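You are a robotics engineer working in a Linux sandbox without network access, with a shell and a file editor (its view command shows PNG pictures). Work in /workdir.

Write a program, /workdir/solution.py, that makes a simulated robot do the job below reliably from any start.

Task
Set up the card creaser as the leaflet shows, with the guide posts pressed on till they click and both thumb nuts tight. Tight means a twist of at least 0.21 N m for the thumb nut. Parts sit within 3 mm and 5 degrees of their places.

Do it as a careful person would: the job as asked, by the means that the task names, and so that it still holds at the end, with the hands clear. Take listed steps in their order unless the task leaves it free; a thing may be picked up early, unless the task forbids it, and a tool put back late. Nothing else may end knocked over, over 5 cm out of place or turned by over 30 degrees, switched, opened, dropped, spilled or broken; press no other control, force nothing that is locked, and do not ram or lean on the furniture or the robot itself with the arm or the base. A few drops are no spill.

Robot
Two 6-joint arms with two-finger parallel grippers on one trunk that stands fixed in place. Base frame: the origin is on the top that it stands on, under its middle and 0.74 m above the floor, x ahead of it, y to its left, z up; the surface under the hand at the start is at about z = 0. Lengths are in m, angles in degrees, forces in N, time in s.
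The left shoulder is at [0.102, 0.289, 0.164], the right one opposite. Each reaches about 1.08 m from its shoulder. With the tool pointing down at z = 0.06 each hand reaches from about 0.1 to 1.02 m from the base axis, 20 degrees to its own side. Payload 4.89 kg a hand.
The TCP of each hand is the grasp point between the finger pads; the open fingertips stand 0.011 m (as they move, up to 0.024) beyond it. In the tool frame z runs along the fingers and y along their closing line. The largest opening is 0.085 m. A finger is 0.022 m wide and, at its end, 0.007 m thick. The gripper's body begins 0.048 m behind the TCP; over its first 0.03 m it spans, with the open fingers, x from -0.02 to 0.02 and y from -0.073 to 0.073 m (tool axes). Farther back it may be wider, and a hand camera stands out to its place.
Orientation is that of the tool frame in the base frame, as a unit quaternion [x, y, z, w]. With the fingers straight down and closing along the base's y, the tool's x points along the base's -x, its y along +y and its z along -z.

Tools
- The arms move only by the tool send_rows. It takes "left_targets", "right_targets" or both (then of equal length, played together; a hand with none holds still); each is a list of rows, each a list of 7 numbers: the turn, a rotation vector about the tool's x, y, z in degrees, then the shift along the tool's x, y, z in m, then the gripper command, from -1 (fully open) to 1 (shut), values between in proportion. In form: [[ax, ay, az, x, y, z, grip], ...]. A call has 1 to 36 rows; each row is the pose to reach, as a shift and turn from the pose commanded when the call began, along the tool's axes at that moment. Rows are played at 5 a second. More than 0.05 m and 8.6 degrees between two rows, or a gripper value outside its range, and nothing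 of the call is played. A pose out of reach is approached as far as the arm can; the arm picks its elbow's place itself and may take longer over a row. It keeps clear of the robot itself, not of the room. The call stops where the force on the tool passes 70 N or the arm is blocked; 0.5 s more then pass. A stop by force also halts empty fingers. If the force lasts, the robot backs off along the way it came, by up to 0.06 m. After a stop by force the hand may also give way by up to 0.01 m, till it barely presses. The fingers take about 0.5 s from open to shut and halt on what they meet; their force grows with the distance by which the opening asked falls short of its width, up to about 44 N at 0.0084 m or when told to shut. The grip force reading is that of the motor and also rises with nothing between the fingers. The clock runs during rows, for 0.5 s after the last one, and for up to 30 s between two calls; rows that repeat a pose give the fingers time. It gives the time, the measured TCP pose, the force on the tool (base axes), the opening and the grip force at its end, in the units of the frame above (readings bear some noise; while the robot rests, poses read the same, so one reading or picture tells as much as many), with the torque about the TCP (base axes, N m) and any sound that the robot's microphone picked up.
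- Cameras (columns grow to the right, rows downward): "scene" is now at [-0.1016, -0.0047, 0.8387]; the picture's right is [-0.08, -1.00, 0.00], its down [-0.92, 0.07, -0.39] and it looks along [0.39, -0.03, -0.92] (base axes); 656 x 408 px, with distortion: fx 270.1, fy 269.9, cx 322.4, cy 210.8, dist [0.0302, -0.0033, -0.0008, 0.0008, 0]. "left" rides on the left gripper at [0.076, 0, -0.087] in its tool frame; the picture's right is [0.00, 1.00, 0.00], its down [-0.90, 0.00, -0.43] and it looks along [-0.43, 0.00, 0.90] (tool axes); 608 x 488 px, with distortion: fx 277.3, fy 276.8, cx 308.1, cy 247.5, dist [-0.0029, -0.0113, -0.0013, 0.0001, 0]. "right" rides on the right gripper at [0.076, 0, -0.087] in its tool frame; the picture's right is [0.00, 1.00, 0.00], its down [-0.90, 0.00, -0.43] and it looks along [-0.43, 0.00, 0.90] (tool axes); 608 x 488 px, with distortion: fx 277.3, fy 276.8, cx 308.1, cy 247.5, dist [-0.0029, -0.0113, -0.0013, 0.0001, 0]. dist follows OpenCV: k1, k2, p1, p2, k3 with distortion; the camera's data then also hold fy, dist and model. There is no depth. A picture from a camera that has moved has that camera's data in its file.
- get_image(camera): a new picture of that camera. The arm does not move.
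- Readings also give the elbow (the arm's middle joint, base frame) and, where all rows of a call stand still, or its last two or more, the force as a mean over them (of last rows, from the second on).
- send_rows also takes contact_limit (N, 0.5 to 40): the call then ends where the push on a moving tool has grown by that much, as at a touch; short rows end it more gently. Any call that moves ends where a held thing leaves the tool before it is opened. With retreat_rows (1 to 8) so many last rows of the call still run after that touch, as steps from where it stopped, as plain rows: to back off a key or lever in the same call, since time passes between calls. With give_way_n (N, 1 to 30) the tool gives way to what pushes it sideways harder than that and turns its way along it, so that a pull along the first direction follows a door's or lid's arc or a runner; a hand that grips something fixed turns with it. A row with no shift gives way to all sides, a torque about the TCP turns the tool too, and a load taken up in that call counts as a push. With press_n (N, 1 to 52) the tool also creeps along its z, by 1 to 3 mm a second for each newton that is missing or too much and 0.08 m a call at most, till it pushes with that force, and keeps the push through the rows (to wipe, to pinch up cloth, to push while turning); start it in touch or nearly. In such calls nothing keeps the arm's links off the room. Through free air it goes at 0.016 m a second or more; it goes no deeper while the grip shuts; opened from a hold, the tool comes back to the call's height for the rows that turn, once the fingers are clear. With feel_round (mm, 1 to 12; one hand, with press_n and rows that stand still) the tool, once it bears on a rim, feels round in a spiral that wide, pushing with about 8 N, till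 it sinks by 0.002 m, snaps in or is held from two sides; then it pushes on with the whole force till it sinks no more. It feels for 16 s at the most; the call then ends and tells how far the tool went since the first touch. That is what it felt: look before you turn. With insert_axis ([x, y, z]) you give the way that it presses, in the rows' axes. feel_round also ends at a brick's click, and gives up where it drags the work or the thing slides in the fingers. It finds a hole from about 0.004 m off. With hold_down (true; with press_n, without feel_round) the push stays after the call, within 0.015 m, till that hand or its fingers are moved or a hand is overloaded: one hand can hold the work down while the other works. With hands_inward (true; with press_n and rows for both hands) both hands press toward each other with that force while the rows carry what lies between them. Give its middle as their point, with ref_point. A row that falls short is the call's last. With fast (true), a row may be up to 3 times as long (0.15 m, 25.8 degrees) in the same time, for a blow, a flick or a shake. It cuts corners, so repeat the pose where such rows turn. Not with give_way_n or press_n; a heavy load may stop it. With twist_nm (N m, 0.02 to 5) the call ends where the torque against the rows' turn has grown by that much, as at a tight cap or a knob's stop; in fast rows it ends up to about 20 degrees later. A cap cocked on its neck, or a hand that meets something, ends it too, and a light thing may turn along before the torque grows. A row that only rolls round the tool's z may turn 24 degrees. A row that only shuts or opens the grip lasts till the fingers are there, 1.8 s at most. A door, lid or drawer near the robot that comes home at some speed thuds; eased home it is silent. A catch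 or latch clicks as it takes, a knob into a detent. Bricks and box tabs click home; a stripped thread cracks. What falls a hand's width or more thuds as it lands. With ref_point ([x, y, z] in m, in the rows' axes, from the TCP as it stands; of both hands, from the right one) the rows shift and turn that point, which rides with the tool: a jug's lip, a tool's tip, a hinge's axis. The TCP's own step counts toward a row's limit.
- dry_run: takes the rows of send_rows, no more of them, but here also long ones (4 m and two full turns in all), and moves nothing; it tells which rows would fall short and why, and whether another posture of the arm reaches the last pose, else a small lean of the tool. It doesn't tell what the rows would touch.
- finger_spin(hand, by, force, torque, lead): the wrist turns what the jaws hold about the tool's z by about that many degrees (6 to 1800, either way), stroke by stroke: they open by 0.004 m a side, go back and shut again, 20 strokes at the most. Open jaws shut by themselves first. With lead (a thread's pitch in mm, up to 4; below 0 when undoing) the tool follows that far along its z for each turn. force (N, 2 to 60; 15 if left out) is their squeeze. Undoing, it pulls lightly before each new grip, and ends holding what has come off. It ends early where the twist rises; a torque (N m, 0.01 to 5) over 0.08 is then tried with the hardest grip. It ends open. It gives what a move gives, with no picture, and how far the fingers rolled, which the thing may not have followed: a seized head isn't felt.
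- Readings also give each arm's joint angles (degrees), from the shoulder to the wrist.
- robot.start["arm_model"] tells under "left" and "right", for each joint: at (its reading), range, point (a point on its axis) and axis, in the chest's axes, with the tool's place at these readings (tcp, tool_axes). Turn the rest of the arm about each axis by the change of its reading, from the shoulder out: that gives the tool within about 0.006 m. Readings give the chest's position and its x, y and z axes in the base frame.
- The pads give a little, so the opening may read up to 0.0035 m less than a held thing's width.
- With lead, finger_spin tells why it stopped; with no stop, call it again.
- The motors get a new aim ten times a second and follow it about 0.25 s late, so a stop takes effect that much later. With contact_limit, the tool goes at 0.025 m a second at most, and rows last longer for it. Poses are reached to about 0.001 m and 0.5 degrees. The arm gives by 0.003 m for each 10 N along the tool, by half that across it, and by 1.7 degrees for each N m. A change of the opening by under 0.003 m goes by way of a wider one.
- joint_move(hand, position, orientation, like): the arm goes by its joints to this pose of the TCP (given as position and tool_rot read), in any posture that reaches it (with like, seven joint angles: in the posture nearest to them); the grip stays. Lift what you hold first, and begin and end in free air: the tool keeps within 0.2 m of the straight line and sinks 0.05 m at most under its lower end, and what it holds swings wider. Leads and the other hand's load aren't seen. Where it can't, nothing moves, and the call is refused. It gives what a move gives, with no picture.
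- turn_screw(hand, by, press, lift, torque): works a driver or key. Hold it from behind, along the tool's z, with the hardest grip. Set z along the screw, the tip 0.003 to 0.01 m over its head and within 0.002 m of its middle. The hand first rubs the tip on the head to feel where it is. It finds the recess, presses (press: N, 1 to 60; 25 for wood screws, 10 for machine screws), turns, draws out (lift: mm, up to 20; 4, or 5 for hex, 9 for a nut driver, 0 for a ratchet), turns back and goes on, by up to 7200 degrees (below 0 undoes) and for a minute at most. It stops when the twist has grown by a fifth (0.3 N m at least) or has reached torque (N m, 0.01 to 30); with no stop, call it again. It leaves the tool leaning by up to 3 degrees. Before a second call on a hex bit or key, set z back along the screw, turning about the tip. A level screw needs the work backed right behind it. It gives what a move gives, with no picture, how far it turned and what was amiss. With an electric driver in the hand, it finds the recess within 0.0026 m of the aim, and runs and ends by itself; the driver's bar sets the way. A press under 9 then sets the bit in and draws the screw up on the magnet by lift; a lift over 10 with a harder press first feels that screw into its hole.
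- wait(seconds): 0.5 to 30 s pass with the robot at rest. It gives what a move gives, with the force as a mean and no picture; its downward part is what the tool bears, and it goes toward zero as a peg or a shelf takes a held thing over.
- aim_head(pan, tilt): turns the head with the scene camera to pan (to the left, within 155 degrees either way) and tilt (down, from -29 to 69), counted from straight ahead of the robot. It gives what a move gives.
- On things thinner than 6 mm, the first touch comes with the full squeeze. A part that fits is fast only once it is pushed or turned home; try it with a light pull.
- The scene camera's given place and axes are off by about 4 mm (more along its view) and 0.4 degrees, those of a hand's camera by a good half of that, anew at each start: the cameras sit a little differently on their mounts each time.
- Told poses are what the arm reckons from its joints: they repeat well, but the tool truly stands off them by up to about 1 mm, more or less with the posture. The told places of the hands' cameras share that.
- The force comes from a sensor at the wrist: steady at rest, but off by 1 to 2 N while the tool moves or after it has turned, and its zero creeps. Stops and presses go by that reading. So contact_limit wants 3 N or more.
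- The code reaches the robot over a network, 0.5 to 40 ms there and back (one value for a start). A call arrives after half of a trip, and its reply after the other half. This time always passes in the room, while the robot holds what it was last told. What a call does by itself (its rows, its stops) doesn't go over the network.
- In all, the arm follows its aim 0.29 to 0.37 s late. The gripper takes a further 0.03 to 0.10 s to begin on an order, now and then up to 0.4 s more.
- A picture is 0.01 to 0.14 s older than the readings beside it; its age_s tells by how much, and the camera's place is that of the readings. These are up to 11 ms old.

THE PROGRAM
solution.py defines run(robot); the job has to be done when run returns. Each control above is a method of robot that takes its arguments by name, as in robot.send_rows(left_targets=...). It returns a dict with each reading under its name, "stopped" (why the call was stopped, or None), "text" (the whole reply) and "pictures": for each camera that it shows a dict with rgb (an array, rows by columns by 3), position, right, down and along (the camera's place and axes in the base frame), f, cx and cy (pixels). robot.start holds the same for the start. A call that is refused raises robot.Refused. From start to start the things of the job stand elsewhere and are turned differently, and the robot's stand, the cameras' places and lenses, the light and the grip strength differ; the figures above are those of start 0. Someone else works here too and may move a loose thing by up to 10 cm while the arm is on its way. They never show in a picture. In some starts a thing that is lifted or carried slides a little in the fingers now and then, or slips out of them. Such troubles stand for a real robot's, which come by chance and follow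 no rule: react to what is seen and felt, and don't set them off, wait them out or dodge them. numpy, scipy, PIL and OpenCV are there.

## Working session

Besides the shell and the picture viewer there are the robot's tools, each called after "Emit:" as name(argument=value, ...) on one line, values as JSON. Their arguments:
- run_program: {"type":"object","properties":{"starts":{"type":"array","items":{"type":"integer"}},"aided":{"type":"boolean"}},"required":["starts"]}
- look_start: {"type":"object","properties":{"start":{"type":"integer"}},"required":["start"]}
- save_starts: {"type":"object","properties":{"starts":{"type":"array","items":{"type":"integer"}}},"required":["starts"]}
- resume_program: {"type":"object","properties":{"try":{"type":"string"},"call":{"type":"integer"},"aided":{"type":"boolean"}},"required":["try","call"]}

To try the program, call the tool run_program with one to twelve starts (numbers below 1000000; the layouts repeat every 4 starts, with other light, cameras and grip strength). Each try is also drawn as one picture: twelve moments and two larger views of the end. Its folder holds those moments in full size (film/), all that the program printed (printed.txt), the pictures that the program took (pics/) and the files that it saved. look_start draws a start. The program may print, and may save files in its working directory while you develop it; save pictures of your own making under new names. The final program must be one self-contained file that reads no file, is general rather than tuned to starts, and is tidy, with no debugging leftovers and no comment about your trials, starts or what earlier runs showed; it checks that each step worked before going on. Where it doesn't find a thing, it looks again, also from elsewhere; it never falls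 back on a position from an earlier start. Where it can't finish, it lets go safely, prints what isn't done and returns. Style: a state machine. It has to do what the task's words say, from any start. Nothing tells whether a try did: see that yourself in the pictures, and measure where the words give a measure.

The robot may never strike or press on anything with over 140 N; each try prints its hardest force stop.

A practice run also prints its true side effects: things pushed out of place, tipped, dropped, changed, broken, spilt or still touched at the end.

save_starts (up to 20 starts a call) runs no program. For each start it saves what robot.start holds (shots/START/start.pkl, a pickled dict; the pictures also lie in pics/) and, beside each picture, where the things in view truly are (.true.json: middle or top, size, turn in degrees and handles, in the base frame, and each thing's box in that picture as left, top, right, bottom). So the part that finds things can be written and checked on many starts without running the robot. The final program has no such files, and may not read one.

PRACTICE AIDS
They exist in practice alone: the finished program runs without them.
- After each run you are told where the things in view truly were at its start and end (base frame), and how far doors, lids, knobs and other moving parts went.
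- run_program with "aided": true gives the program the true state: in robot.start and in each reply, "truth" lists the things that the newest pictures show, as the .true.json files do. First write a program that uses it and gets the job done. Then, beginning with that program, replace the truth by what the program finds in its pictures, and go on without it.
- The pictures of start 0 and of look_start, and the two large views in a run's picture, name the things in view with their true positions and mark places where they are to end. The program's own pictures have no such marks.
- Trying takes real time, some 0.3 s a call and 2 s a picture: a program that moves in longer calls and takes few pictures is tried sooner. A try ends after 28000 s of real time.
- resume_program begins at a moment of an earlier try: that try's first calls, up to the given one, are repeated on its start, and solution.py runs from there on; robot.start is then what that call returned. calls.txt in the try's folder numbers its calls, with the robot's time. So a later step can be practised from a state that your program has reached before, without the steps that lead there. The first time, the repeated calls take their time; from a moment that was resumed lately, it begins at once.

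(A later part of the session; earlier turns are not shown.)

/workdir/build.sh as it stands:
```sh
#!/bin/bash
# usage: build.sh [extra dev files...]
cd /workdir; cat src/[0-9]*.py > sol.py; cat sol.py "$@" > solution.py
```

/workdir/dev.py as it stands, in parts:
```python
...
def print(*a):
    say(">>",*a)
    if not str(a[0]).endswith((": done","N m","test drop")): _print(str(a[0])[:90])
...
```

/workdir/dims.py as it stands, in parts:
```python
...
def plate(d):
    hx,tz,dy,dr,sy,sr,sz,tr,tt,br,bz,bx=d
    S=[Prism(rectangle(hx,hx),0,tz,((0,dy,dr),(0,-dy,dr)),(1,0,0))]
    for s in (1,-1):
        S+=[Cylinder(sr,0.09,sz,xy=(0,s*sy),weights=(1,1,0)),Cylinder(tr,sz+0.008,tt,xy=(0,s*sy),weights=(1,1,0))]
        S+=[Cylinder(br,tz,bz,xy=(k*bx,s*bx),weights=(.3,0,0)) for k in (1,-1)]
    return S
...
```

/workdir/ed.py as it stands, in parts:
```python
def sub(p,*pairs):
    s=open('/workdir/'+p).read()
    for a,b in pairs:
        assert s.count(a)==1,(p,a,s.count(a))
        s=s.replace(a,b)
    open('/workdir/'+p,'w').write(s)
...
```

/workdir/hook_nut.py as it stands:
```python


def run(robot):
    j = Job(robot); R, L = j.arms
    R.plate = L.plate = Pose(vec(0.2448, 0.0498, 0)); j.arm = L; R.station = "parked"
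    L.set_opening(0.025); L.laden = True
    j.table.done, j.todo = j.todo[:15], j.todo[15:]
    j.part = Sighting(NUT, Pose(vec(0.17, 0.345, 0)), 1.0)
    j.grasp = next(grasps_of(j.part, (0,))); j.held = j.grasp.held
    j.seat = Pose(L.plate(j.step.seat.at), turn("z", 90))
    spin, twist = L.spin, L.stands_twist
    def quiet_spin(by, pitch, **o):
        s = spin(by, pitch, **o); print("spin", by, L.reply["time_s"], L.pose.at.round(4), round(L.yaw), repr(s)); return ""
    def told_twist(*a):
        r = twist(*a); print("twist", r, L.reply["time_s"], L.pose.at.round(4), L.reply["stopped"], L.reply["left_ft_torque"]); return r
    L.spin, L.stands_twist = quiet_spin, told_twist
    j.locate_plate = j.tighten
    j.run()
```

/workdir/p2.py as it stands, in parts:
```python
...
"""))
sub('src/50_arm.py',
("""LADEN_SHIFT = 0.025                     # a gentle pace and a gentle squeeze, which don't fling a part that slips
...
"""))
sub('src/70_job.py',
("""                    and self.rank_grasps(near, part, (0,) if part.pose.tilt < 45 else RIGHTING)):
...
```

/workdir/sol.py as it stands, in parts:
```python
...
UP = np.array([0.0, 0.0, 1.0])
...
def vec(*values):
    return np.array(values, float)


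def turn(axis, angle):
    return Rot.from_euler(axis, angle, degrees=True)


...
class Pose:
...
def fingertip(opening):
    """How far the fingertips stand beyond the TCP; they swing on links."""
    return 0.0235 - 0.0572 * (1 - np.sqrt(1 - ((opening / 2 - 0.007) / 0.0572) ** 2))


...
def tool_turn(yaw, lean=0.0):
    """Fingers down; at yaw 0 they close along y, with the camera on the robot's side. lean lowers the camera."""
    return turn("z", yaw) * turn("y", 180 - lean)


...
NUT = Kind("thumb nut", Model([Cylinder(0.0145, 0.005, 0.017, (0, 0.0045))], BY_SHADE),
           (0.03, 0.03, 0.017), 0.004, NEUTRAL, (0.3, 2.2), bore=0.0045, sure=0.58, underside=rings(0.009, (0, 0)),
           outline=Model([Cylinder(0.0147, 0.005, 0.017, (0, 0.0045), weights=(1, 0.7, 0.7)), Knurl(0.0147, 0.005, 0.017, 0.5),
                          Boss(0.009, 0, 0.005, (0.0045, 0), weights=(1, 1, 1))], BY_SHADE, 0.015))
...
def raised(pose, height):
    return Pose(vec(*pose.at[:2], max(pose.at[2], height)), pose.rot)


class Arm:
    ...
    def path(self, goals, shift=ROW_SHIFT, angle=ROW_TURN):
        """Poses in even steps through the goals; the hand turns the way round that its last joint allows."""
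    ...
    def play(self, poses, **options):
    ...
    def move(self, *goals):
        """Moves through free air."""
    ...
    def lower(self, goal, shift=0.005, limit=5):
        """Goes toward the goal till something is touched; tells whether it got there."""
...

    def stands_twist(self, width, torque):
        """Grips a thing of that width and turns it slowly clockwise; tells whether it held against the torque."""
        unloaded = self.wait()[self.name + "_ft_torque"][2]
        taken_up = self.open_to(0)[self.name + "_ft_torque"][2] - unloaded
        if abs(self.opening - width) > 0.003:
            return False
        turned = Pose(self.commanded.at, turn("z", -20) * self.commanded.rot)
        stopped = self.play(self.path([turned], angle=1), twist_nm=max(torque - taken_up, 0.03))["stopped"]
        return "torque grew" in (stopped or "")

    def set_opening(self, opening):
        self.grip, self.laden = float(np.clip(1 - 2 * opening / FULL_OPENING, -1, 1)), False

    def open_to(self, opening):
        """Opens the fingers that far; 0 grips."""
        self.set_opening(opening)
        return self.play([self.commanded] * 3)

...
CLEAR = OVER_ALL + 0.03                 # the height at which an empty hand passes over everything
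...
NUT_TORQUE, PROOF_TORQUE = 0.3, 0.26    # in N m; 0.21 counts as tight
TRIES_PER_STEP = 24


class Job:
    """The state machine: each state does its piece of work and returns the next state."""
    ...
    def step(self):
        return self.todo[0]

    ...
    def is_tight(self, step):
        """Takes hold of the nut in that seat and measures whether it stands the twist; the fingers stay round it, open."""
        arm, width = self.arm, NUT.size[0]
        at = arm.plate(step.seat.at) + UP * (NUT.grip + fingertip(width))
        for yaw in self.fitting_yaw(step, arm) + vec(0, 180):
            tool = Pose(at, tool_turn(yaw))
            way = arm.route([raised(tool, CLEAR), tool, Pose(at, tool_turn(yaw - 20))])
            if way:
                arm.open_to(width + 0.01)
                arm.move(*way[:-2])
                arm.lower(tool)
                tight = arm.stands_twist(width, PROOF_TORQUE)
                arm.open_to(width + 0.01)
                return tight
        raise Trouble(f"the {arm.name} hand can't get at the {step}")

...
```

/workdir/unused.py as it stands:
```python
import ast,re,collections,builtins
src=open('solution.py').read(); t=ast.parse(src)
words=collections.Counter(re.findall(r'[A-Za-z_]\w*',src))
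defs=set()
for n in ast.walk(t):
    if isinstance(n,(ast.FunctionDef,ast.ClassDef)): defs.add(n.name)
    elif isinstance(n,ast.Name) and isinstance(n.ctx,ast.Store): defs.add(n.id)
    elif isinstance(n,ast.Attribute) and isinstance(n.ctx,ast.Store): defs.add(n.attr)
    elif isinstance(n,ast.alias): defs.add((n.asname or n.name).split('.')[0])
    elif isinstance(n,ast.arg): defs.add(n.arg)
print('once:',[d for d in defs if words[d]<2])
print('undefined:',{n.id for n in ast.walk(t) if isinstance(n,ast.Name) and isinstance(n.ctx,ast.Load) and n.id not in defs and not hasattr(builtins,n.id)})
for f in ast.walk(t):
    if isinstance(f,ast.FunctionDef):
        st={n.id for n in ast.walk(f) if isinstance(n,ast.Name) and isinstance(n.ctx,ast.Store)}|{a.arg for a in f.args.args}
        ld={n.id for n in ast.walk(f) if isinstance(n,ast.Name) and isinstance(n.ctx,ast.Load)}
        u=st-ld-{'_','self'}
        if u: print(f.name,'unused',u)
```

```bash
cd /workdir; cat dev.py | head -60; ls runs/024_start1; grep -l "finger_spin\|spin" runs/0[12]*/printed.txt | head -40 | tr '\n' ' '; grep -h -i "spin\|twist" runs/024_start1/printed.txt runs/024_start3/printed.txt | cut -c1-220 | head -30
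```

```text
# ================= development logging only =================
import re, pickle, time, traceback
np.set_printoptions(precision=4, suppress=True, linewidth=200)
LOG=[]; TXT=[]; CUR={'state':None,'truth':None,'job':None}
def say(*a): TXT.append(' '.join(map(str,a)))
_print=print
def print(*a):
    say(">>",*a)
    if not str(a[0]).endswith((": done","N m","test drop")): _print(str(a[0])[:90])
class Proxy:
    def __init__(s,r): s._r=r; s.start=r.start; s.Refused=r.Refused; s.t=0; s.n=0
    def __getattr__(s,name):
        f=getattr(s._r,name)
        def call(**kw):
            try: rep=f(**kw)
            except s.Refused as e: say('  REFUSED',name,e); raise
            s.n+=1
            j=CUR['job']
            if rep.get('truth'): CUR['truth']=rep['truth']
            if j.held is not None and j.todo and rep.get('truth') and j.arm.name+'_position' in rep:
                T=Pose(np.array(rep[j.arm.name+'_position']),Rot.from_quat(rep[j.arm.name+'_tool_rot'])); k=j.step.kind
                c=[t for t in rep['truth'] if t['name']==k.name]
                if c:
                    t=min(c,key=lambda t:np.linalg.norm(t['centre']-T.at)); d=(T.inv()(np.array(t['centre']))-j.grasp.held(k.middle))*1000
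                    CUR['dev']=d,t['tilt']
                    if np.abs(d).max()>2.6 or t['tilt']>4: say('      true slide',np.round(d,1),t['tilt'])
            if name=='get_image':
                p=dict(rep['pictures'][kw['camera']]); p['rgb']=cv2.imencode('.png',p['rgb'])[1]
                a=[a for a in j.arms if a.name==kw['camera']]
                e=dict(state=CUR['state'],step=str(j.todo[0]) if j.todo else None,cam=kw['camera'],pic=p,truth=rep.get('truth'),t=s.t,ndone=len(j.table.done))
                P=lambda q: None if q is None else (q.at,q.rot.as_quat())
                if a: a=a[0]; e.update(tcp=a.pose.at,opening=a.opening,mount=P(a.mount),plate=P(a.plate),held=P(j.held),part=None if j.part is None else P(j.part.pose))
                LOG.append(e); say('  #%d pic'%s.n,len(LOG)-1)
            elif name=='dry_run':
                if 'every row' not in rep['text']: say('  dry:',re.sub(r'row \d+(, \d+)+ ','',rep['text'])[:130].replace('\n',' | '))
            elif name!='wait':
                s.t=rep['time_s']; n='left' if 'left_targets' in kw or kw.get('hand')=='left' else 'right'
                std=('time_s','left','right','chest','head','stops so','truth')
                ex=[l.replace('the force on the tool changed by as much as was asked','TOUCH').replace('; the commanded pose now lies on the row\'s line, as far along as the tool got','')[:130] for l in rep['text'].split('\n') if not l.startswith(std)]
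                o={k:v for k,v in kw.items() if 'targets' not in k and k not in('insert_axis','hand')}
                R=Rot.from_quat(rep[n+'_tool_rot'])
                say('  #%d'%s.n,s.t,n[0],len(kw.get(n+'_targets',[])),o or '',rep[n+'_position'],'yaw %.1f tilt %.1f'%(wrap(heading(R.apply([0,1,0]))-90),180-Pose(0,R).tilt),'F',rep.get(n+'_mean force',rep[n+'_ft_force']),'Tz',rep[n+'_ft_torque'][2],'w',rep[n+'_grip_width'],ex or '')
            return rep
        return call
def _wrap(name):
    f=getattr(Job,name)
    def g(self):
        CUR['state']=name; say('==',name,self.todo[0] if self.todo else '',self.tries)
        if name in('approach','aim','pick','fish_out') and self.part: say('  part',self.part.centre,'tilt %.0f'%self.part.pose.tilt,'%.2f'%self.part.score,'head %.0f proof %.2f'%(self.part.facing,self.part.proof))
        if name in('pick','fish_out'): say('  grasp lean',self.grasp.lean,'flaw',self.grasp.flaw)
        r=f(self)
        if name in('calibrate_hands','search_table'):
            for p in self.table.loose: say('    map',p.kind.name,p.centre,'%.0f %.0f %.2f %.2f'%(p.pose.yaw,p.pose.tilt,p.score,p.range))
            for a in self.arms:
                if a.plate: say('    plate',a.name,a.plate.at,'%.2f'%a.plate.yaw,a.mount.at-CAMERA_MOUNT.at)
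        return r
    setattr(Job,name,g)
for _n in 'locate_plate calibrate_hands search_near search_table give_up choose approach aim pick carry set_down lost fit_part draw_back tighten check finish prove_tight feel_for_it missed fish_out lay_flat'.split():
calls.txt
film
film.png
log.pkl
log.txt
pics
printed.txt
solution.py
```

```bash
cd /workdir; for f in runs/0[12]*/log.txt; do n=$(grep -c "twist_nm" $f); [ $n -gt 0 ] && echo "$f $(grep 'twist_nm' $f | sed -E "s/.*twist_nm': ([0-9.]{4})[0-9]*\} .*yaw ([-0-9.]+) .*Tz ([-0-9.]+) w ([0-9.]+) ?(.{0,14}).*/[\1 y\2 T\3 \5]/" | tr '\n' ' ') | $(grep "'lead'" $f | grep -c .) spins"; done | head -60; grep -h -A12 "== tighten" runs/024_start3/log.txt | cut -c1-230 | head -16
cat > hook_tw.py <<'EOF'


def run(robot):
    j = Job(robot); R, L = j.arms
    L.plate = Pose(vec(0.2448, 0.0498, 0)); step = j.todo[-1]
    def nut():
        r = robot.get_image(camera="left")
        return [t["yaw"] for t in r.get("truth", []) if "nut" in t["name"] and t["centre"][1] < 0.05]
    at = L.plate(step.seat.at) + UP * (NUT.grip + fingertip(0.03))
    L.set_opening(0.04)
    tool = Pose(at, tool_turn(-90))
    L.move(raised(L.commanded, CLEAR), raised(tool, CLEAR)); L.lower(tool); print("start", nut())
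    r = L.open_to(0); print("grip", r["left_grip_force"], r["left_grip_width"])
    def sweep(angles):
        out = []
        for a in angles:
            r = L.play([Pose(at, tool_turn(-90 + a))]); out.append(f"{a}:{r['left_ft_torque'][2]:.2f}/{nut()[0]:.0f}")
        print(" ".join(out))
    sweep(range(2, 62, 2)); sweep(range(58, -42, -2))
    L.open_to(0.04)
EOF
./build.sh hook_tw.py
```

```text
runs/015_start23/log.txt [0.26 y-90.2 T-0.16 ['stopped in r]  | 6 spins
runs/015_start24/log.txt [0.26 y-90.8 T-0.21 ['stopped in r]  | 6 spins
runs/015_start26/log.txt [0.26 y-90.6 T-0.09 ['stopped in r]  | 6 spins
runs/015_start28/log.txt [0.26 y-90.6 T-0.23 ['stopped in r]  | 6 spins
runs/016_start21/log.txt [0.29 y88.7 T-0.19 ['stopped in r] [0.26 y-99.2 T-0.02 ['stopped in r]  | 6 spins
runs/016_start22/log.txt [0.25 y89.8 T-0.12 ['stopped in r] [0.22 y-90.1 T-0.09 ['stopped in r]  | 6 spins
runs/016_start25/log.txt [0.18 y89.4 T-0.21 ['stopped in r] [0.27 y-96.2 T-0.07 ['stopped in r]  | 6 spins
runs/016_start29/log.txt [0.27 y89.0 T-0.12 ['stopped in r]   #543 1130.7 l 21 {'twist_nm': 0.4} [0.2454, 0.0751, 0.2042] yaw -98.5 tilt 0.2 F [1.2, -1.5, 0.2] Tz -0.12 w 0.0292 ['stopped in row 11 (left hand): the torque grew by the amount asked; the commanded pose is now the measured one']  | 6 spins
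runs/016_start30/log.txt [0.22 y90.2 T-0.03 ['stopped in r] [0.23 y-90.5 T-0.16 ['stopped in r]  | 6 spins
runs/016_start31/log.txt   #544 1033.6 l 21 {'twist_nm': 0.3} [0.2453, 0.0239, 0.2043] yaw 80.6 tilt 0.1 F [1.1, 0.2, 0.0] Tz -0.02 w 0.0288 ['stopped in row 11 (left hand): the torque grew by the amount asked; the commanded pose is now the measured one']   #552 1047.0 l 20 {'twist_nm': 0.1} [0.2455, 0.0752, 0.2039] yaw -90.6 tilt 0.2 F [0.6, -0.3, 0.3] Tz -0.07 w 0.0295 ['stopped in row 3 (left hand): the torque grew by the amount asked; the commanded pose is now the measured one']  | 6 spins
runs/016_start32/log.txt [0.36 y85.1 T-0.01 ['stopped in r] [0.29 y-90.2 T-0.03 ['stopped in r]  | 6 spins
runs/016_start33/log.txt [0.21 y89.1 T-0.19 ['stopped in r] [0.21 y-96.6 T-0.07 ['stopped in r]  | 6 spins
runs/016_start34/log.txt [0.38 y73.6 T-0.07 ['stopped in r] [0.15 y-90.1 T-0.12 ['stopped in r]  | 6 spins
runs/017_start27/log.txt [0.25 y89.5 T-0.1 ['stopped in r] [0.22 y-90.4 T-0.15 ['stopped in r]  | 6 spins
runs/018_start7/log.txt [0.23 y89.0 T-0.15 ['hardest pres] [0.25 y-109.4 T0.22 ['hardest pres] [0.26 y-109.4 T0.17 ['hardest pres] [0.25 y-109.6 T0.18 ['hardest pres] [0.25 y-109.3 T0.15 ['hardest pres] [0.21 y-91.0 T-0.13 ['hardest pres]  | 10 spins
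runs/019_start1/log.txt [0.33 y86.5 T-0.09 ['stopped in r] [0.39 y-95.4 T0.03 ['stopped in r]  | 6 spins
runs/019_start2/log.txt   #654 1290.2 l 21 {'twist_nm': 0.3} [0.2449, 0.0258, 0.2044] yaw 89.5 tilt 0.1 F [0.5, -0.1, 0.0] Tz -0.14 w 0.0292 ['stopped in row 3 (left hand): the torque grew by the amount asked; the commanded pose is now the measured one'] [0.27 y-89.8 T-0.02 ['stopped in r]  | 6 spins
runs/019_start6/log.txt   #526 1069.5 l 20 {'twist_nm': 0.3} [0.2451, 0.0242, 0.2043] yaw 89.7 tilt 0.2 F [0.4, 0.7, 1.0] Tz -0.17 w 0.0293 ['stopped in row 3 (left hand): the torque grew by the amount asked; the commanded pose is now the measured one']   #534 1083.1 l 20 {'twist_nm': 0.1} [0.2453, 0.0753, 0.2046] yaw -90.2 tilt 0.1 F [-1.2, 0.7, 1.7] Tz -0.13 w 0.0293 ['stopped in row 3 (left hand): the torque grew by the amount asked; the commanded pose is now the measured one']  | 6 spins
runs/021_start1/log.txt [0.25 y78.2 T-0.1 ['stopped in r] [0.22 y-90.4 T-0.11 ['stopped in r]  | 6 spins
runs/021_start3/log.txt [0.28 y72.2 T-0.05 ['hardest pres] [0.23 y-90.2 T-0.12 ['hardest pres]  | 6 spins
runs/021_start40/log.txt [0.24 y87.7 T-0.26 ['stopped in r]   #520 1096.7 l 20 {'twist_nm': 0.3} [0.2451, 0.0754, 0.204] yaw -99.7 tilt 0.2 F [0.5, -0.2, 0.1] Tz -0.06 w 0.0289 ['stopped in row 11 (left hand): the torque grew by the amount asked; the commanded pose is now the measured one']  | 6 spins
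runs/024_start1/log.txt [0.35 y87.6 T-0.07 ['stopped in r] [0.24 y-100.0 T-0.04 ['stopped in r]  | 6 spins
runs/024_start3/log.txt [0.26 y89.0 T-0.16 ['stopped in r] [0.23 y-90.2 T-0.16 ['stopped in r]  | 6 spins
runs/024_start46/log.txt [0.15 y89.6 T-0.13 ['stopped in r] [0.15 y-90.2 T-0.16 ['stopped in r]  | 6 spins
runs/026_start40/log.txt   #78 1132.6 r 20 {'twist_nm': 0.3} [0.2453, 0.0245, 0.2044] yaw 89.0 tilt 0.1 F [-0.4, -0.1, -0.2] Tz -0.19 w 0.0291 ['stopped in row 4 (right hand): the torque grew by the amount asked; the commanded pose is now the measured one'] [0.36 y-106.8 T-0.22 ['stopped in r]  | 3 spins
runs/027_start5/log.txt [0.21 y89.4 T-0.31 ['stopped in r] [0.25 y-90.3 T-0.2 ['stopped in r]  | 6 spins
runs/027_start7/log.txt [0.27 y70.8 T0.16 ] [0.25 y89.8 T-0.1 ['stopped in r] [0.27 y-109.2 T0.22 ] [0.25 y-109.4 T0.17 ] [0.28 y-90.6 T-0.13 ['stopped in r]  | 9 spins
runs/028_start4/log.txt [0.25 y89.5 T-0.15 ['stopped in r] [0.24 y-90.0 T-0.16 ['stopped in r]  | 6 spins
== tighten thumb nut on the amber side 1
  #489 777.0 r 3 {'press_n': 6} [0.2451, 0.075, 0.2123] yaw -89.9 tilt 0.3 F [-0.08, -4.21, 4.42] Tz 0.01 w 0.029 
  #490 836.6 r 0 {'by': 900, 'lead': 1.25, 'torque': 0.3} [0.2448, 0.0748, 0.2093] yaw -90.1 tilt 0.6 F [0.45, -0.22, -0.14] Tz 0.02 w 0.0439 ['fingers rolled: 900.0', 'strokes: 6']
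  #491 897.5 r 0 {'by': 900, 'lead': 1.25, 'torque': 0.3} [0.2453, 0.0749, 0.2054] yaw -90.3 tilt 0.8 F [-0.6, 0.03, -0.49] Tz 0.01 w 0.0439 ['fingers rolled: 900.0', 'strokes: 6']
  #492 942.4 r 0 {'by': 900, 'lead': 1.25, 'torque': 0.3} [0.245, 0.0746, 0.204] yaw 69.5 tilt 1.1 F [0.46, 2.39, -1.99] Tz -0.14 w 0.0439 ['fingers rolled: 371.0', 'strokes: 5', 'stopped: the twist at the wrist rose to the torque
== check thumb nut on the amber side 1
  #493 943.2 r 1  [0.2449, 0.0749, 0.2456] yaw 69.5 tilt 1.0 F [0.9, 2.8, -2.6] Tz -0.16 w 0.0439 
  #495 944.3 r 2  [0.2276, 0.0278, 0.2461] yaw 69.5 tilt 1.0 F [0.7, 2.9, -1.9] Tz -0.16 w 0.0851 
  #497 pic 77
  CHECK True [0.78 1.  ]
>> thumb nut on the amber side: done
== choose thumb nut on the black side 0
== approach thumb nut on the black side 1
--
== tighten thumb nut on the black side 1
  #522 992.0 l 3 {'press_n': 6} [0.2449, 0.0255, 0.2125] yaw 90.2 tilt 0.3 F [-0.7, 0.98, 4.9] Tz 0.03 w 0.0287 
```

Emit:
resume_program(try="029_start51", call=503, aided=true)

```text
start 51: the program ran to its end; ended at 1333 s after 165 calls; force stops 0; side effects: none; picture: runs/034_start51/film.png
truly, at the start (base frame, m): red spacer middle [0.127, 0.088, 0.019], turned -67.0 degrees; ridged wheel middle [0.084, 0.188, 0.007], turned -62.0 degrees; blue spacer middle [0.353, 0.39, 0.034], turned -88.0 degrees; ridged wheel middle [0.2, 0.272, 0.007], turned -118.0 degrees; yellow spacer middle [0.27, 0.175, 0.009], turned -79.0 degrees; red spacer middle [0.116, -0.048, 0.019], turned -86.0 degrees; grooved wheel middle [0.173, -0.208, 0.007], turned -108.0 degrees; blue spacer middle [0.399, -0.277, 0.034], turned -122.0 degrees; grooved wheel middle [0.267, -0.179, 0.007], turned -61.0 degrees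; yellow spacer middle [0.283, -0.1, 0.009], turned -75.0 degrees; card guide middle [0.356, 0.156, 0.023], turned -70.0 degrees; bridge bar middle [0.424, -0.034, 0.006], turned -119.0 degrees; guide post middle [0.421, 0.246, 0.024], turned -121.0 degrees; thumb nut middle [0.171, 0.345, 0.009], turned -102.0 degrees; guide post middle [0.35, -0.218, 0.024], turned -93.0 degrees; thumb nut middle [0.106, -0.203, 0.009], turned -104.0 degrees
truly, at the end (base frame, m): red spacer middle [0.245, 0.075, 0.033], turned 14.0 degrees; ridged wheel middle [0.245, 0.075, 0.14], turned -168.0 degrees; blue spacer middle [0.245, 0.075, 0.099], turned -88.0 degrees; ridged wheel middle [0.245, 0.075, 0.058], turned 88.0 degrees; yellow spacer middle [0.245, 0.075, 0.156], turned -78.0 degrees; red spacer middle [0.245, 0.025, 0.032], turned -103.0 degrees; grooved wheel middle [0.245, 0.024, 0.058], turned 10.0 degrees; blue spacer middle [0.245, 0.025, 0.099], turned -122.0 degrees; grooved wheel middle [0.245, 0.025, 0.14], turned -61.0 degrees; yellow spacer middle [0.245, 0.025, 0.156], turned -75.0 degrees; card guide middle [0.189, 0.049, 0.037], turned -90.0 degrees; bridge bar middle [0.245, 0.05, 0.172], turned -90.0 degrees; guide post middle [0.301, 0.06, 0.038], turned -109.0 degrees; thumb nut middle [0.245, 0.075, 0.186], turned 2.0 degrees; guide post middle [0.301, 0.039, 0.038], turned -104.0 degrees; thumb nut middle [0.245, 0.025, 0.186], turned -7.0 degrees
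start [-8.0]
grip 20.5 0.0296
2:-0.03/-8 4:0.00/-8 6:-0.13/-8 8:-0.20/-7 10:-0.26/-7 12:-0.27/-7 14:-0.24/-7 16:-0.24/-7 18:-0.22/-6 20:-0.20/-6 22:-0.20/-6 24:-0.17/-6 26:-0.15/-6 28:-0.12/-6 30:-0.10/-6 32:-0.10/-6 34:-0.06/-6 36:-0.01/-6 38:-0.18/-6 40:-0.25/-5 42:-0.30/-5 44:-0.33/-5 46:-0.29/-5 48:-0.24/-5 50:-0.11/-4 52:-0.21/-4 54:-0.15/-4 56:-0.19/-4 58:-0.13/-4 60:-0.15/-4
58:0.10/-4 56:0.10/-4 54:0.09/-4 52:0.07/-4 50:0.05/-4 48:0.03/-4 46:-0.01/-4 44:0.02/-4 42:0.14/-4 40:0.22/-4 38:0.29/-4 36:0.24/-4 34:0.23/-4 32:0.21/-5 30:0.17/-5 28:0.16/-5 26:0.14/-5 24:0.09/-5 22:0.10/-5 20:0.08/-5 18:0.07/-5 16:0.01/-5 14:0.02/-5 12:0.10/-5 10:0.22/-5 8:0.30/-5 6:0.30/-5 4:0.26/-5 2:0.23/-5 0:0.23/-6 -2:0.21/-6 -4:0.17/-6 -6:0.17/-6 -8:0.14/-6 -10:0.13/-6 -12:0.09/-6 -14:0.08/-6 -16:0.04/-6 -18:-0.02/-6 -20:0.18/-6 -22:0.23/-6 -24:0.35/-6 -26:0.28/-6 -28:0.25/-6 -30:0.24/-6 -32:0.23/-6 -34:0.22/-7 -36:0.17/-7 -38:0.18/-7 -40:0.14/-7
```

Emit:
resume_program(try="029_start59", call=505, aided=true)

```text
start 59: the program ran to its end; ended at 1233 s after 165 calls; force stops 0; side effects: none; picture: runs/035_start59/film.png
truly, at the start (base frame, m): red spacer middle [0.127, 0.088, 0.019], turned -67.0 degrees; ridged wheel middle [0.084, 0.188, 0.007], turned -62.0 degrees; blue spacer middle [0.353, 0.39, 0.034], turned -88.0 degrees; ridged wheel middle [0.2, 0.272, 0.007], turned -118.0 degrees; yellow spacer middle [0.27, 0.175, 0.009], turned -79.0 degrees; red spacer middle [0.116, -0.048, 0.019], turned -86.0 degrees; grooved wheel middle [0.173, -0.208, 0.007], turned -108.0 degrees; blue spacer middle [0.399, -0.277, 0.034], turned -122.0 degrees; grooved wheel middle [0.267, -0.179, 0.007], turned -61.0 degrees; yellow spacer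 middle [0.283, -0.1, 0.009], turned -75.0 degrees; card guide middle [0.356, 0.156, 0.023], turned -70.0 degrees; bridge bar middle [0.424, -0.034, 0.006], turned -119.0 degrees; guide post middle [0.421, 0.246, 0.024], turned -121.0 degrees; thumb nut middle [0.171, 0.345, 0.009], turned -102.0 degrees; guide post middle [0.35, -0.218, 0.024], turned -93.0 degrees; thumb nut middle [0.106, -0.203, 0.009], turned -104.0 degrees
truly, at the end (base frame, m): red spacer middle [0.245, 0.075, 0.033], turned -41.0 degrees; ridged wheel middle [0.245, 0.075, 0.14], turned -172.0 degrees; blue spacer middle [0.245, 0.075, 0.099], turned -88.0 degrees; ridged wheel middle [0.245, 0.075, 0.058], turned 90.0 degrees; yellow spacer middle [0.245, 0.075, 0.156], turned -75.0 degrees; red spacer middle [0.245, 0.025, 0.032], turned -111.0 degrees; grooved wheel middle [0.245, 0.025, 0.058], turned 11.0 degrees; blue spacer middle [0.245, 0.025, 0.099], turned -122.0 degrees; grooved wheel middle [0.245, 0.025, 0.14], turned -56.0 degrees; yellow spacer middle [0.245, 0.025, 0.156], turned -75.0 degrees; card guide middle [0.189, 0.049, 0.037], turned -90.0 degrees; bridge bar middle [0.245, 0.049, 0.172], turned -90.0 degrees; guide post middle [0.301, 0.06, 0.038], turned -110.0 degrees; thumb nut middle [0.245, 0.075, 0.186], turned 26.0 degrees; guide post middle [0.301, 0.039, 0.038], turned 76.0 degrees; thumb nut middle [0.245, 0.025, 0.186], turned -6.0 degrees
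start [-6.0]
grip 22.8 0.0297
2:-0.05/-6 4:-0.04/-6 6:-0.12/-6 8:-0.20/-6 10:-0.28/-6 12:-0.37/-6 14:-0.24/-5 16:-0.27/-5 18:-0.25/-4 20:-0.26/-4 22:-0.23/-4 24:-0.17/-4 26:-0.15/-4 28:-0.13/-3 30:-0.12/-3 32:-0.11/-3 34:-0.08/-3 36:-0.04/-3 38:-0.02/-3 40:-0.15/-3 42:-0.19/-3 44:-0.27/-2 46:-0.16/0 48:-0.17/1 50:-0.13/4 52:-0.12/5 54:-0.09/7 56:-0.05/9 58:-0.03/11 60:-0.03/14
58:0.13/13 56:0.15/11 54:0.16/9 52:0.18/7 50:0.20/5 48:0.22/4 46:0.29/3 44:0.28/1 42:0.34/0 40:0.30/-2 38:0.32/-2 36:0.24/-2 34:0.25/-2 32:0.19/-2 30:0.19/-3 28:0.16/-3 26:0.18/-3 24:0.16/-3 22:0.13/-3 20:0.13/-3 18:0.09/-3 16:0.04/-3 14:0.19/-3 12:0.27/-3 10:0.18/-3 8:0.37/-3 6:0.29/-4 4:0.26/-4 2:0.25/-4 0:0.24/-4 -2:0.22/-4 -4:0.20/-4 -6:0.17/-5 -8:0.12/-5 -10:0.13/-5 -12:0.08/-5 -14:0.09/-5 -16:0.04/-5 -18:0.14/-5 -20:0.26/-5 -22:0.34/-5 -24:0.36/-5 -26:0.29/-5 -28:0.16/-6 -30:0.22/-6 -32:0.23/-6 -34:0.21/-6 -36:0.17/-6 -38:0.03/-6 -40:0.14/-6
```

```bash
cd /workdir; cp final_b.py solution.py
```

```text
(no output)
```

```bash
cd /workdir; cat > /tmp/e.py <<'EOF'
import sys; sys.path.insert(0,'/workdir')
from ed import *
sub('src/50_arm.py',
('''    def stands_twist(self, width, torque):
        """Grips a thing of that width and turns it slowly clockwise; tells whether it held against the torque."""''',
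'''    def stands_twist(self, width, torque, by):
        """Grips a thing of that width and turns slowly clockwise by that angle; tells whether it held against the torque."""'''),
('''turn("z", -20) * self.commanded.rot)''','''turn("z", -by) * self.commanded.rot)'''),
('''self.path([turned], angle=1)''','''self.path([turned], angle=by / 35)'''))
sub('src/70_job.py',
('''TRIES_PER_STEP = 24
''','''PROOF_TURN = 45                         # the pads ride over the nut's ribs, and bite only once in 30 degrees
TRIES_PER_STEP = 24
'''),
('tool_turn(yaw - 20)','tool_turn(yaw - PROOF_TURN)'),
('arm.stands_twist(width, PROOF_TORQUE)','arm.stands_twist(width, PROOF_TORQUE, PROOF_TURN)'))
EOF
python3 /tmp/e.py; cat > hook_tw.py <<'EOF'


def run(robot):
    j = Job(robot); R, L = j.arms
    L.plate = Pose(vec(0.2448, 0.0498, 0)); step = j.todo[-1]; j.arm = L
    def nut():
        r = robot.get_image(camera="left")
        return [t["yaw"] for t in r.get("truth", []) if "nut" in t["name"] and t["centre"][1] < 0.05][0]
    at = L.plate(step.seat.at) + UP * (NUT.grip + fingertip(0.03))
    print("start", nut())
    for back in (0, 100, 110, 120, 135, 150, 180):
        tool = Pose(at, tool_turn(-130))
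        L.open_to(0.04); L.move(raised(L.commanded, CLEAR), raised(tool, CLEAR)); L.lower(tool); L.open_to(0)
        if back:
            L.play(L.path([Pose(at, tool_turn(-130 + back))], angle=2))
        L.open_to(0.04)
        out = [f"back {back}: loosened to {nut()}"]
        for _ in range(5):
            tight = j.is_tight(step); out.append(f"{tight} -> {nut()}")
            if tight: break
        print(" | ".join(out))
EOF
./build.sh hook_tw.py; awk 'length>130' sol.py | wc -l
```

```text
0
```

Emit:
resume_program(try="029_start59", call=505, aided=true)

```text
start 59: the program ran to its end; ended at 1698 s after 246 calls; force stops 0; side effects: none; picture: runs/036_start59/film.png
truly, at the start (base frame, m): red spacer middle [0.127, 0.088, 0.019], turned -67.0 degrees; ridged wheel middle [0.084, 0.188, 0.007], turned -62.0 degrees; blue spacer middle [0.353, 0.39, 0.034], turned -88.0 degrees; ridged wheel middle [0.2, 0.272, 0.007], turned -118.0 degrees; yellow spacer middle [0.27, 0.175, 0.009], turned -79.0 degrees; red spacer middle [0.116, -0.048, 0.019], turned -86.0 degrees; grooved wheel middle [0.173, -0.208, 0.007], turned -108.0 degrees; blue spacer middle [0.399, -0.277, 0.034], turned -122.0 degrees; grooved wheel middle [0.267, -0.179, 0.007], turned -61.0 degrees; yellow spacer middle [0.283, -0.1, 0.009], turned -75.0 degrees; card guide middle [0.356, 0.156, 0.023], turned -70.0 degrees; bridge bar middle [0.424, -0.034, 0.006], turned -119.0 degrees; guide post middle [0.421, 0.246, 0.024], turned -121.0 degrees; thumb nut middle [0.171, 0.345, 0.009], turned -102.0 degrees; guide post middle [0.35, -0.218, 0.024], turned -93.0 degrees; thumb nut middle [0.106, -0.203, 0.009], turned -104.0 degrees
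truly, at the end (base frame, m): red spacer middle [0.245, 0.075, 0.033], turned -41.0 degrees; ridged wheel middle [0.245, 0.075, 0.14], turned -172.0 degrees; blue spacer middle [0.245, 0.075, 0.099], turned -88.0 degrees; ridged wheel middle [0.245, 0.075, 0.058], turned 90.0 degrees; yellow spacer middle [0.245, 0.075, 0.156], turned -75.0 degrees; red spacer middle [0.245, 0.025, 0.032], turned -111.0 degrees; grooved wheel middle [0.245, 0.025, 0.058], turned 11.0 degrees; blue spacer middle [0.245, 0.025, 0.099], turned -122.0 degrees; grooved wheel middle [0.245, 0.025, 0.14], turned -56.0 degrees; yellow spacer middle [0.245, 0.025, 0.156], turned -75.0 degrees; card guide middle [0.189, 0.049, 0.037], turned -90.0 degrees; bridge bar middle [0.245, 0.049, 0.172], turned -90.0 degrees; guide post middle [0.301, 0.06, 0.038], turned -110.0 degrees; thumb nut middle [0.245, 0.075, 0.186], turned 26.0 degrees; guide post middle [0.301, 0.039, 0.038], turned 76.0 degrees; thumb nut middle [0.245, 0.025, 0.186], turned 2.0 degrees
start -6.0
back 0: loosened to -6.0 | True -> -6.0
back 100: loosened to 43.0 | True -> 1.0
back 110: loosened to 112.0 | False -> 66.0 | False -> 22.0 | True -> 2.0
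back 120: loosened to 122.0 | False -> 78.0 | False -> 32.0 | False -> 1.0 | True -> 0.0
back 135: loosened to 135.0 | False -> 90.0 | False -> 45.0 | True -> 2.0
back 150: loosened to 152.0 | False -> 107.0 | False -> 62.0 | False -> 17.0 | True -> 2.0
back 180: loosened to -178.0 | False -> 138.0 | False -> 92.0 | False -> 47.0 | False -> 2.0 | True -> 2.0
```

```bash
cd /workdir; ./build.sh hook_nut.py
```

```text
(no output)
```

Emit:
resume_program(try="029_start51", call=498)

```text
start 51: the program ran to its end; ended at 1160 s after 37 calls; force stops 0; side effects: none; picture: runs/037_start51/film.png
truly, at the start (base frame, m): red spacer middle [0.127, 0.088, 0.019], turned -67.0 degrees; ridged wheel middle [0.084, 0.188, 0.007], turned -62.0 degrees; blue spacer middle [0.353, 0.39, 0.034], turned -88.0 degrees; ridged wheel middle [0.2, 0.272, 0.007], turned -118.0 degrees; yellow spacer middle [0.27, 0.175, 0.009], turned -79.0 degrees; red spacer middle [0.116, -0.048, 0.019], turned -86.0 degrees; grooved wheel middle [0.173, -0.208, 0.007], turned -108.0 degrees; blue spacer middle [0.399, -0.277, 0.034], turned -122.0 degrees; grooved wheel middle [0.267, -0.179, 0.007], turned -61.0 degrees; yellow spacer middle [0.283, -0.1, 0.009], turned -75.0 degrees; card guide middle [0.356, 0.156, 0.023], turned -70.0 degrees; bridge bar middle [0.424, -0.034, 0.006], turned -119.0 degrees; guide post middle [0.421, 0.246, 0.024], turned -121.0 degrees; thumb nut middle [0.171, 0.345, 0.009], turned -102.0 degrees; guide post middle [0.35, -0.218, 0.024], turned -93.0 degrees; thumb nut middle [0.106, -0.203, 0.009], turned -104.0 degrees
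truly, at the end (base frame, m): red spacer middle [0.245, 0.075, 0.033], turned 14.0 degrees; ridged wheel middle [0.245, 0.075, 0.14], turned -168.0 degrees; blue spacer middle [0.245, 0.075, 0.099], turned -88.0 degrees; ridged wheel middle [0.245, 0.075, 0.058], turned 88.0 degrees; yellow spacer middle [0.245, 0.075, 0.156], turned -78.0 degrees; red spacer middle [0.245, 0.025, 0.032], turned -103.0 degrees; grooved wheel middle [0.245, 0.024, 0.058], turned 10.0 degrees; blue spacer middle [0.245, 0.025, 0.099], turned -122.0 degrees; grooved wheel middle [0.245, 0.025, 0.14], turned -61.0 degrees; yellow spacer middle [0.245, 0.025, 0.156], turned -75.0 degrees; card guide middle [0.189, 0.049, 0.037], turned -90.0 degrees; bridge bar middle [0.245, 0.05, 0.172], turned -90.0 degrees; guide post middle [0.301, 0.06, 0.038], turned -109.0 degrees; thumb nut middle [0.245, 0.075, 0.186], turned 2.0 degrees; guide post middle [0.301, 0.039, 0.038], turned -104.0 degrees; thumb nut middle [0.245, 0.025, 0.186], turned -3.0 degrees
spin 900 988.2 [0.2445 0.0245 0.2085] -90 ''
spin 900 1051.6 [0.2449 0.0237 0.2056] -89 ''
spin 900 1101.6 [0.2446 0.0243 0.2034] -113 'the twist at the wrist rose to the torque asked for'
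twist True 1118.4 [0.2449 0.0244 0.2037] stopped in row 15 (left hand): the torque grew by the amount asked; the commanded pose is now the measured one [-0.06, -0.09, -0.12]
thumb nut on the black side: done
twist True 1136.1 [0.2448 0.0242 0.2039] stopped in row 16 (left hand): the torque grew by the amount asked; the commanded pose is now the measured one [-0.11, -0.03, -0.04]
thumb nut on the black side: it stands a twist of 0.26 N m
twist True 1153.3 [0.2451 0.0756 0.2045] stopped in row 12 (left hand): the torque grew by the amount asked; the commanded pose is now the measured one [-0.03, 0.07, -0.09]
thumb nut on the amber side: it stands a twist of 0.26 N m
the card creaser is set up
```

```bash
cd /workdir; ./build.sh; python3 unused.py
```

```text
once: ['__mul__', '__call__', '__str__']
undefined: {'trouble'}
```

```bash
cd /workdir; ./build.sh; cp solution.py final_c.py; tail -4 solution.py; diff final_b.py final_c.py | grep -c '^[<>]'
```

```text
def run(robot):
    Job(robot).run()
58
```

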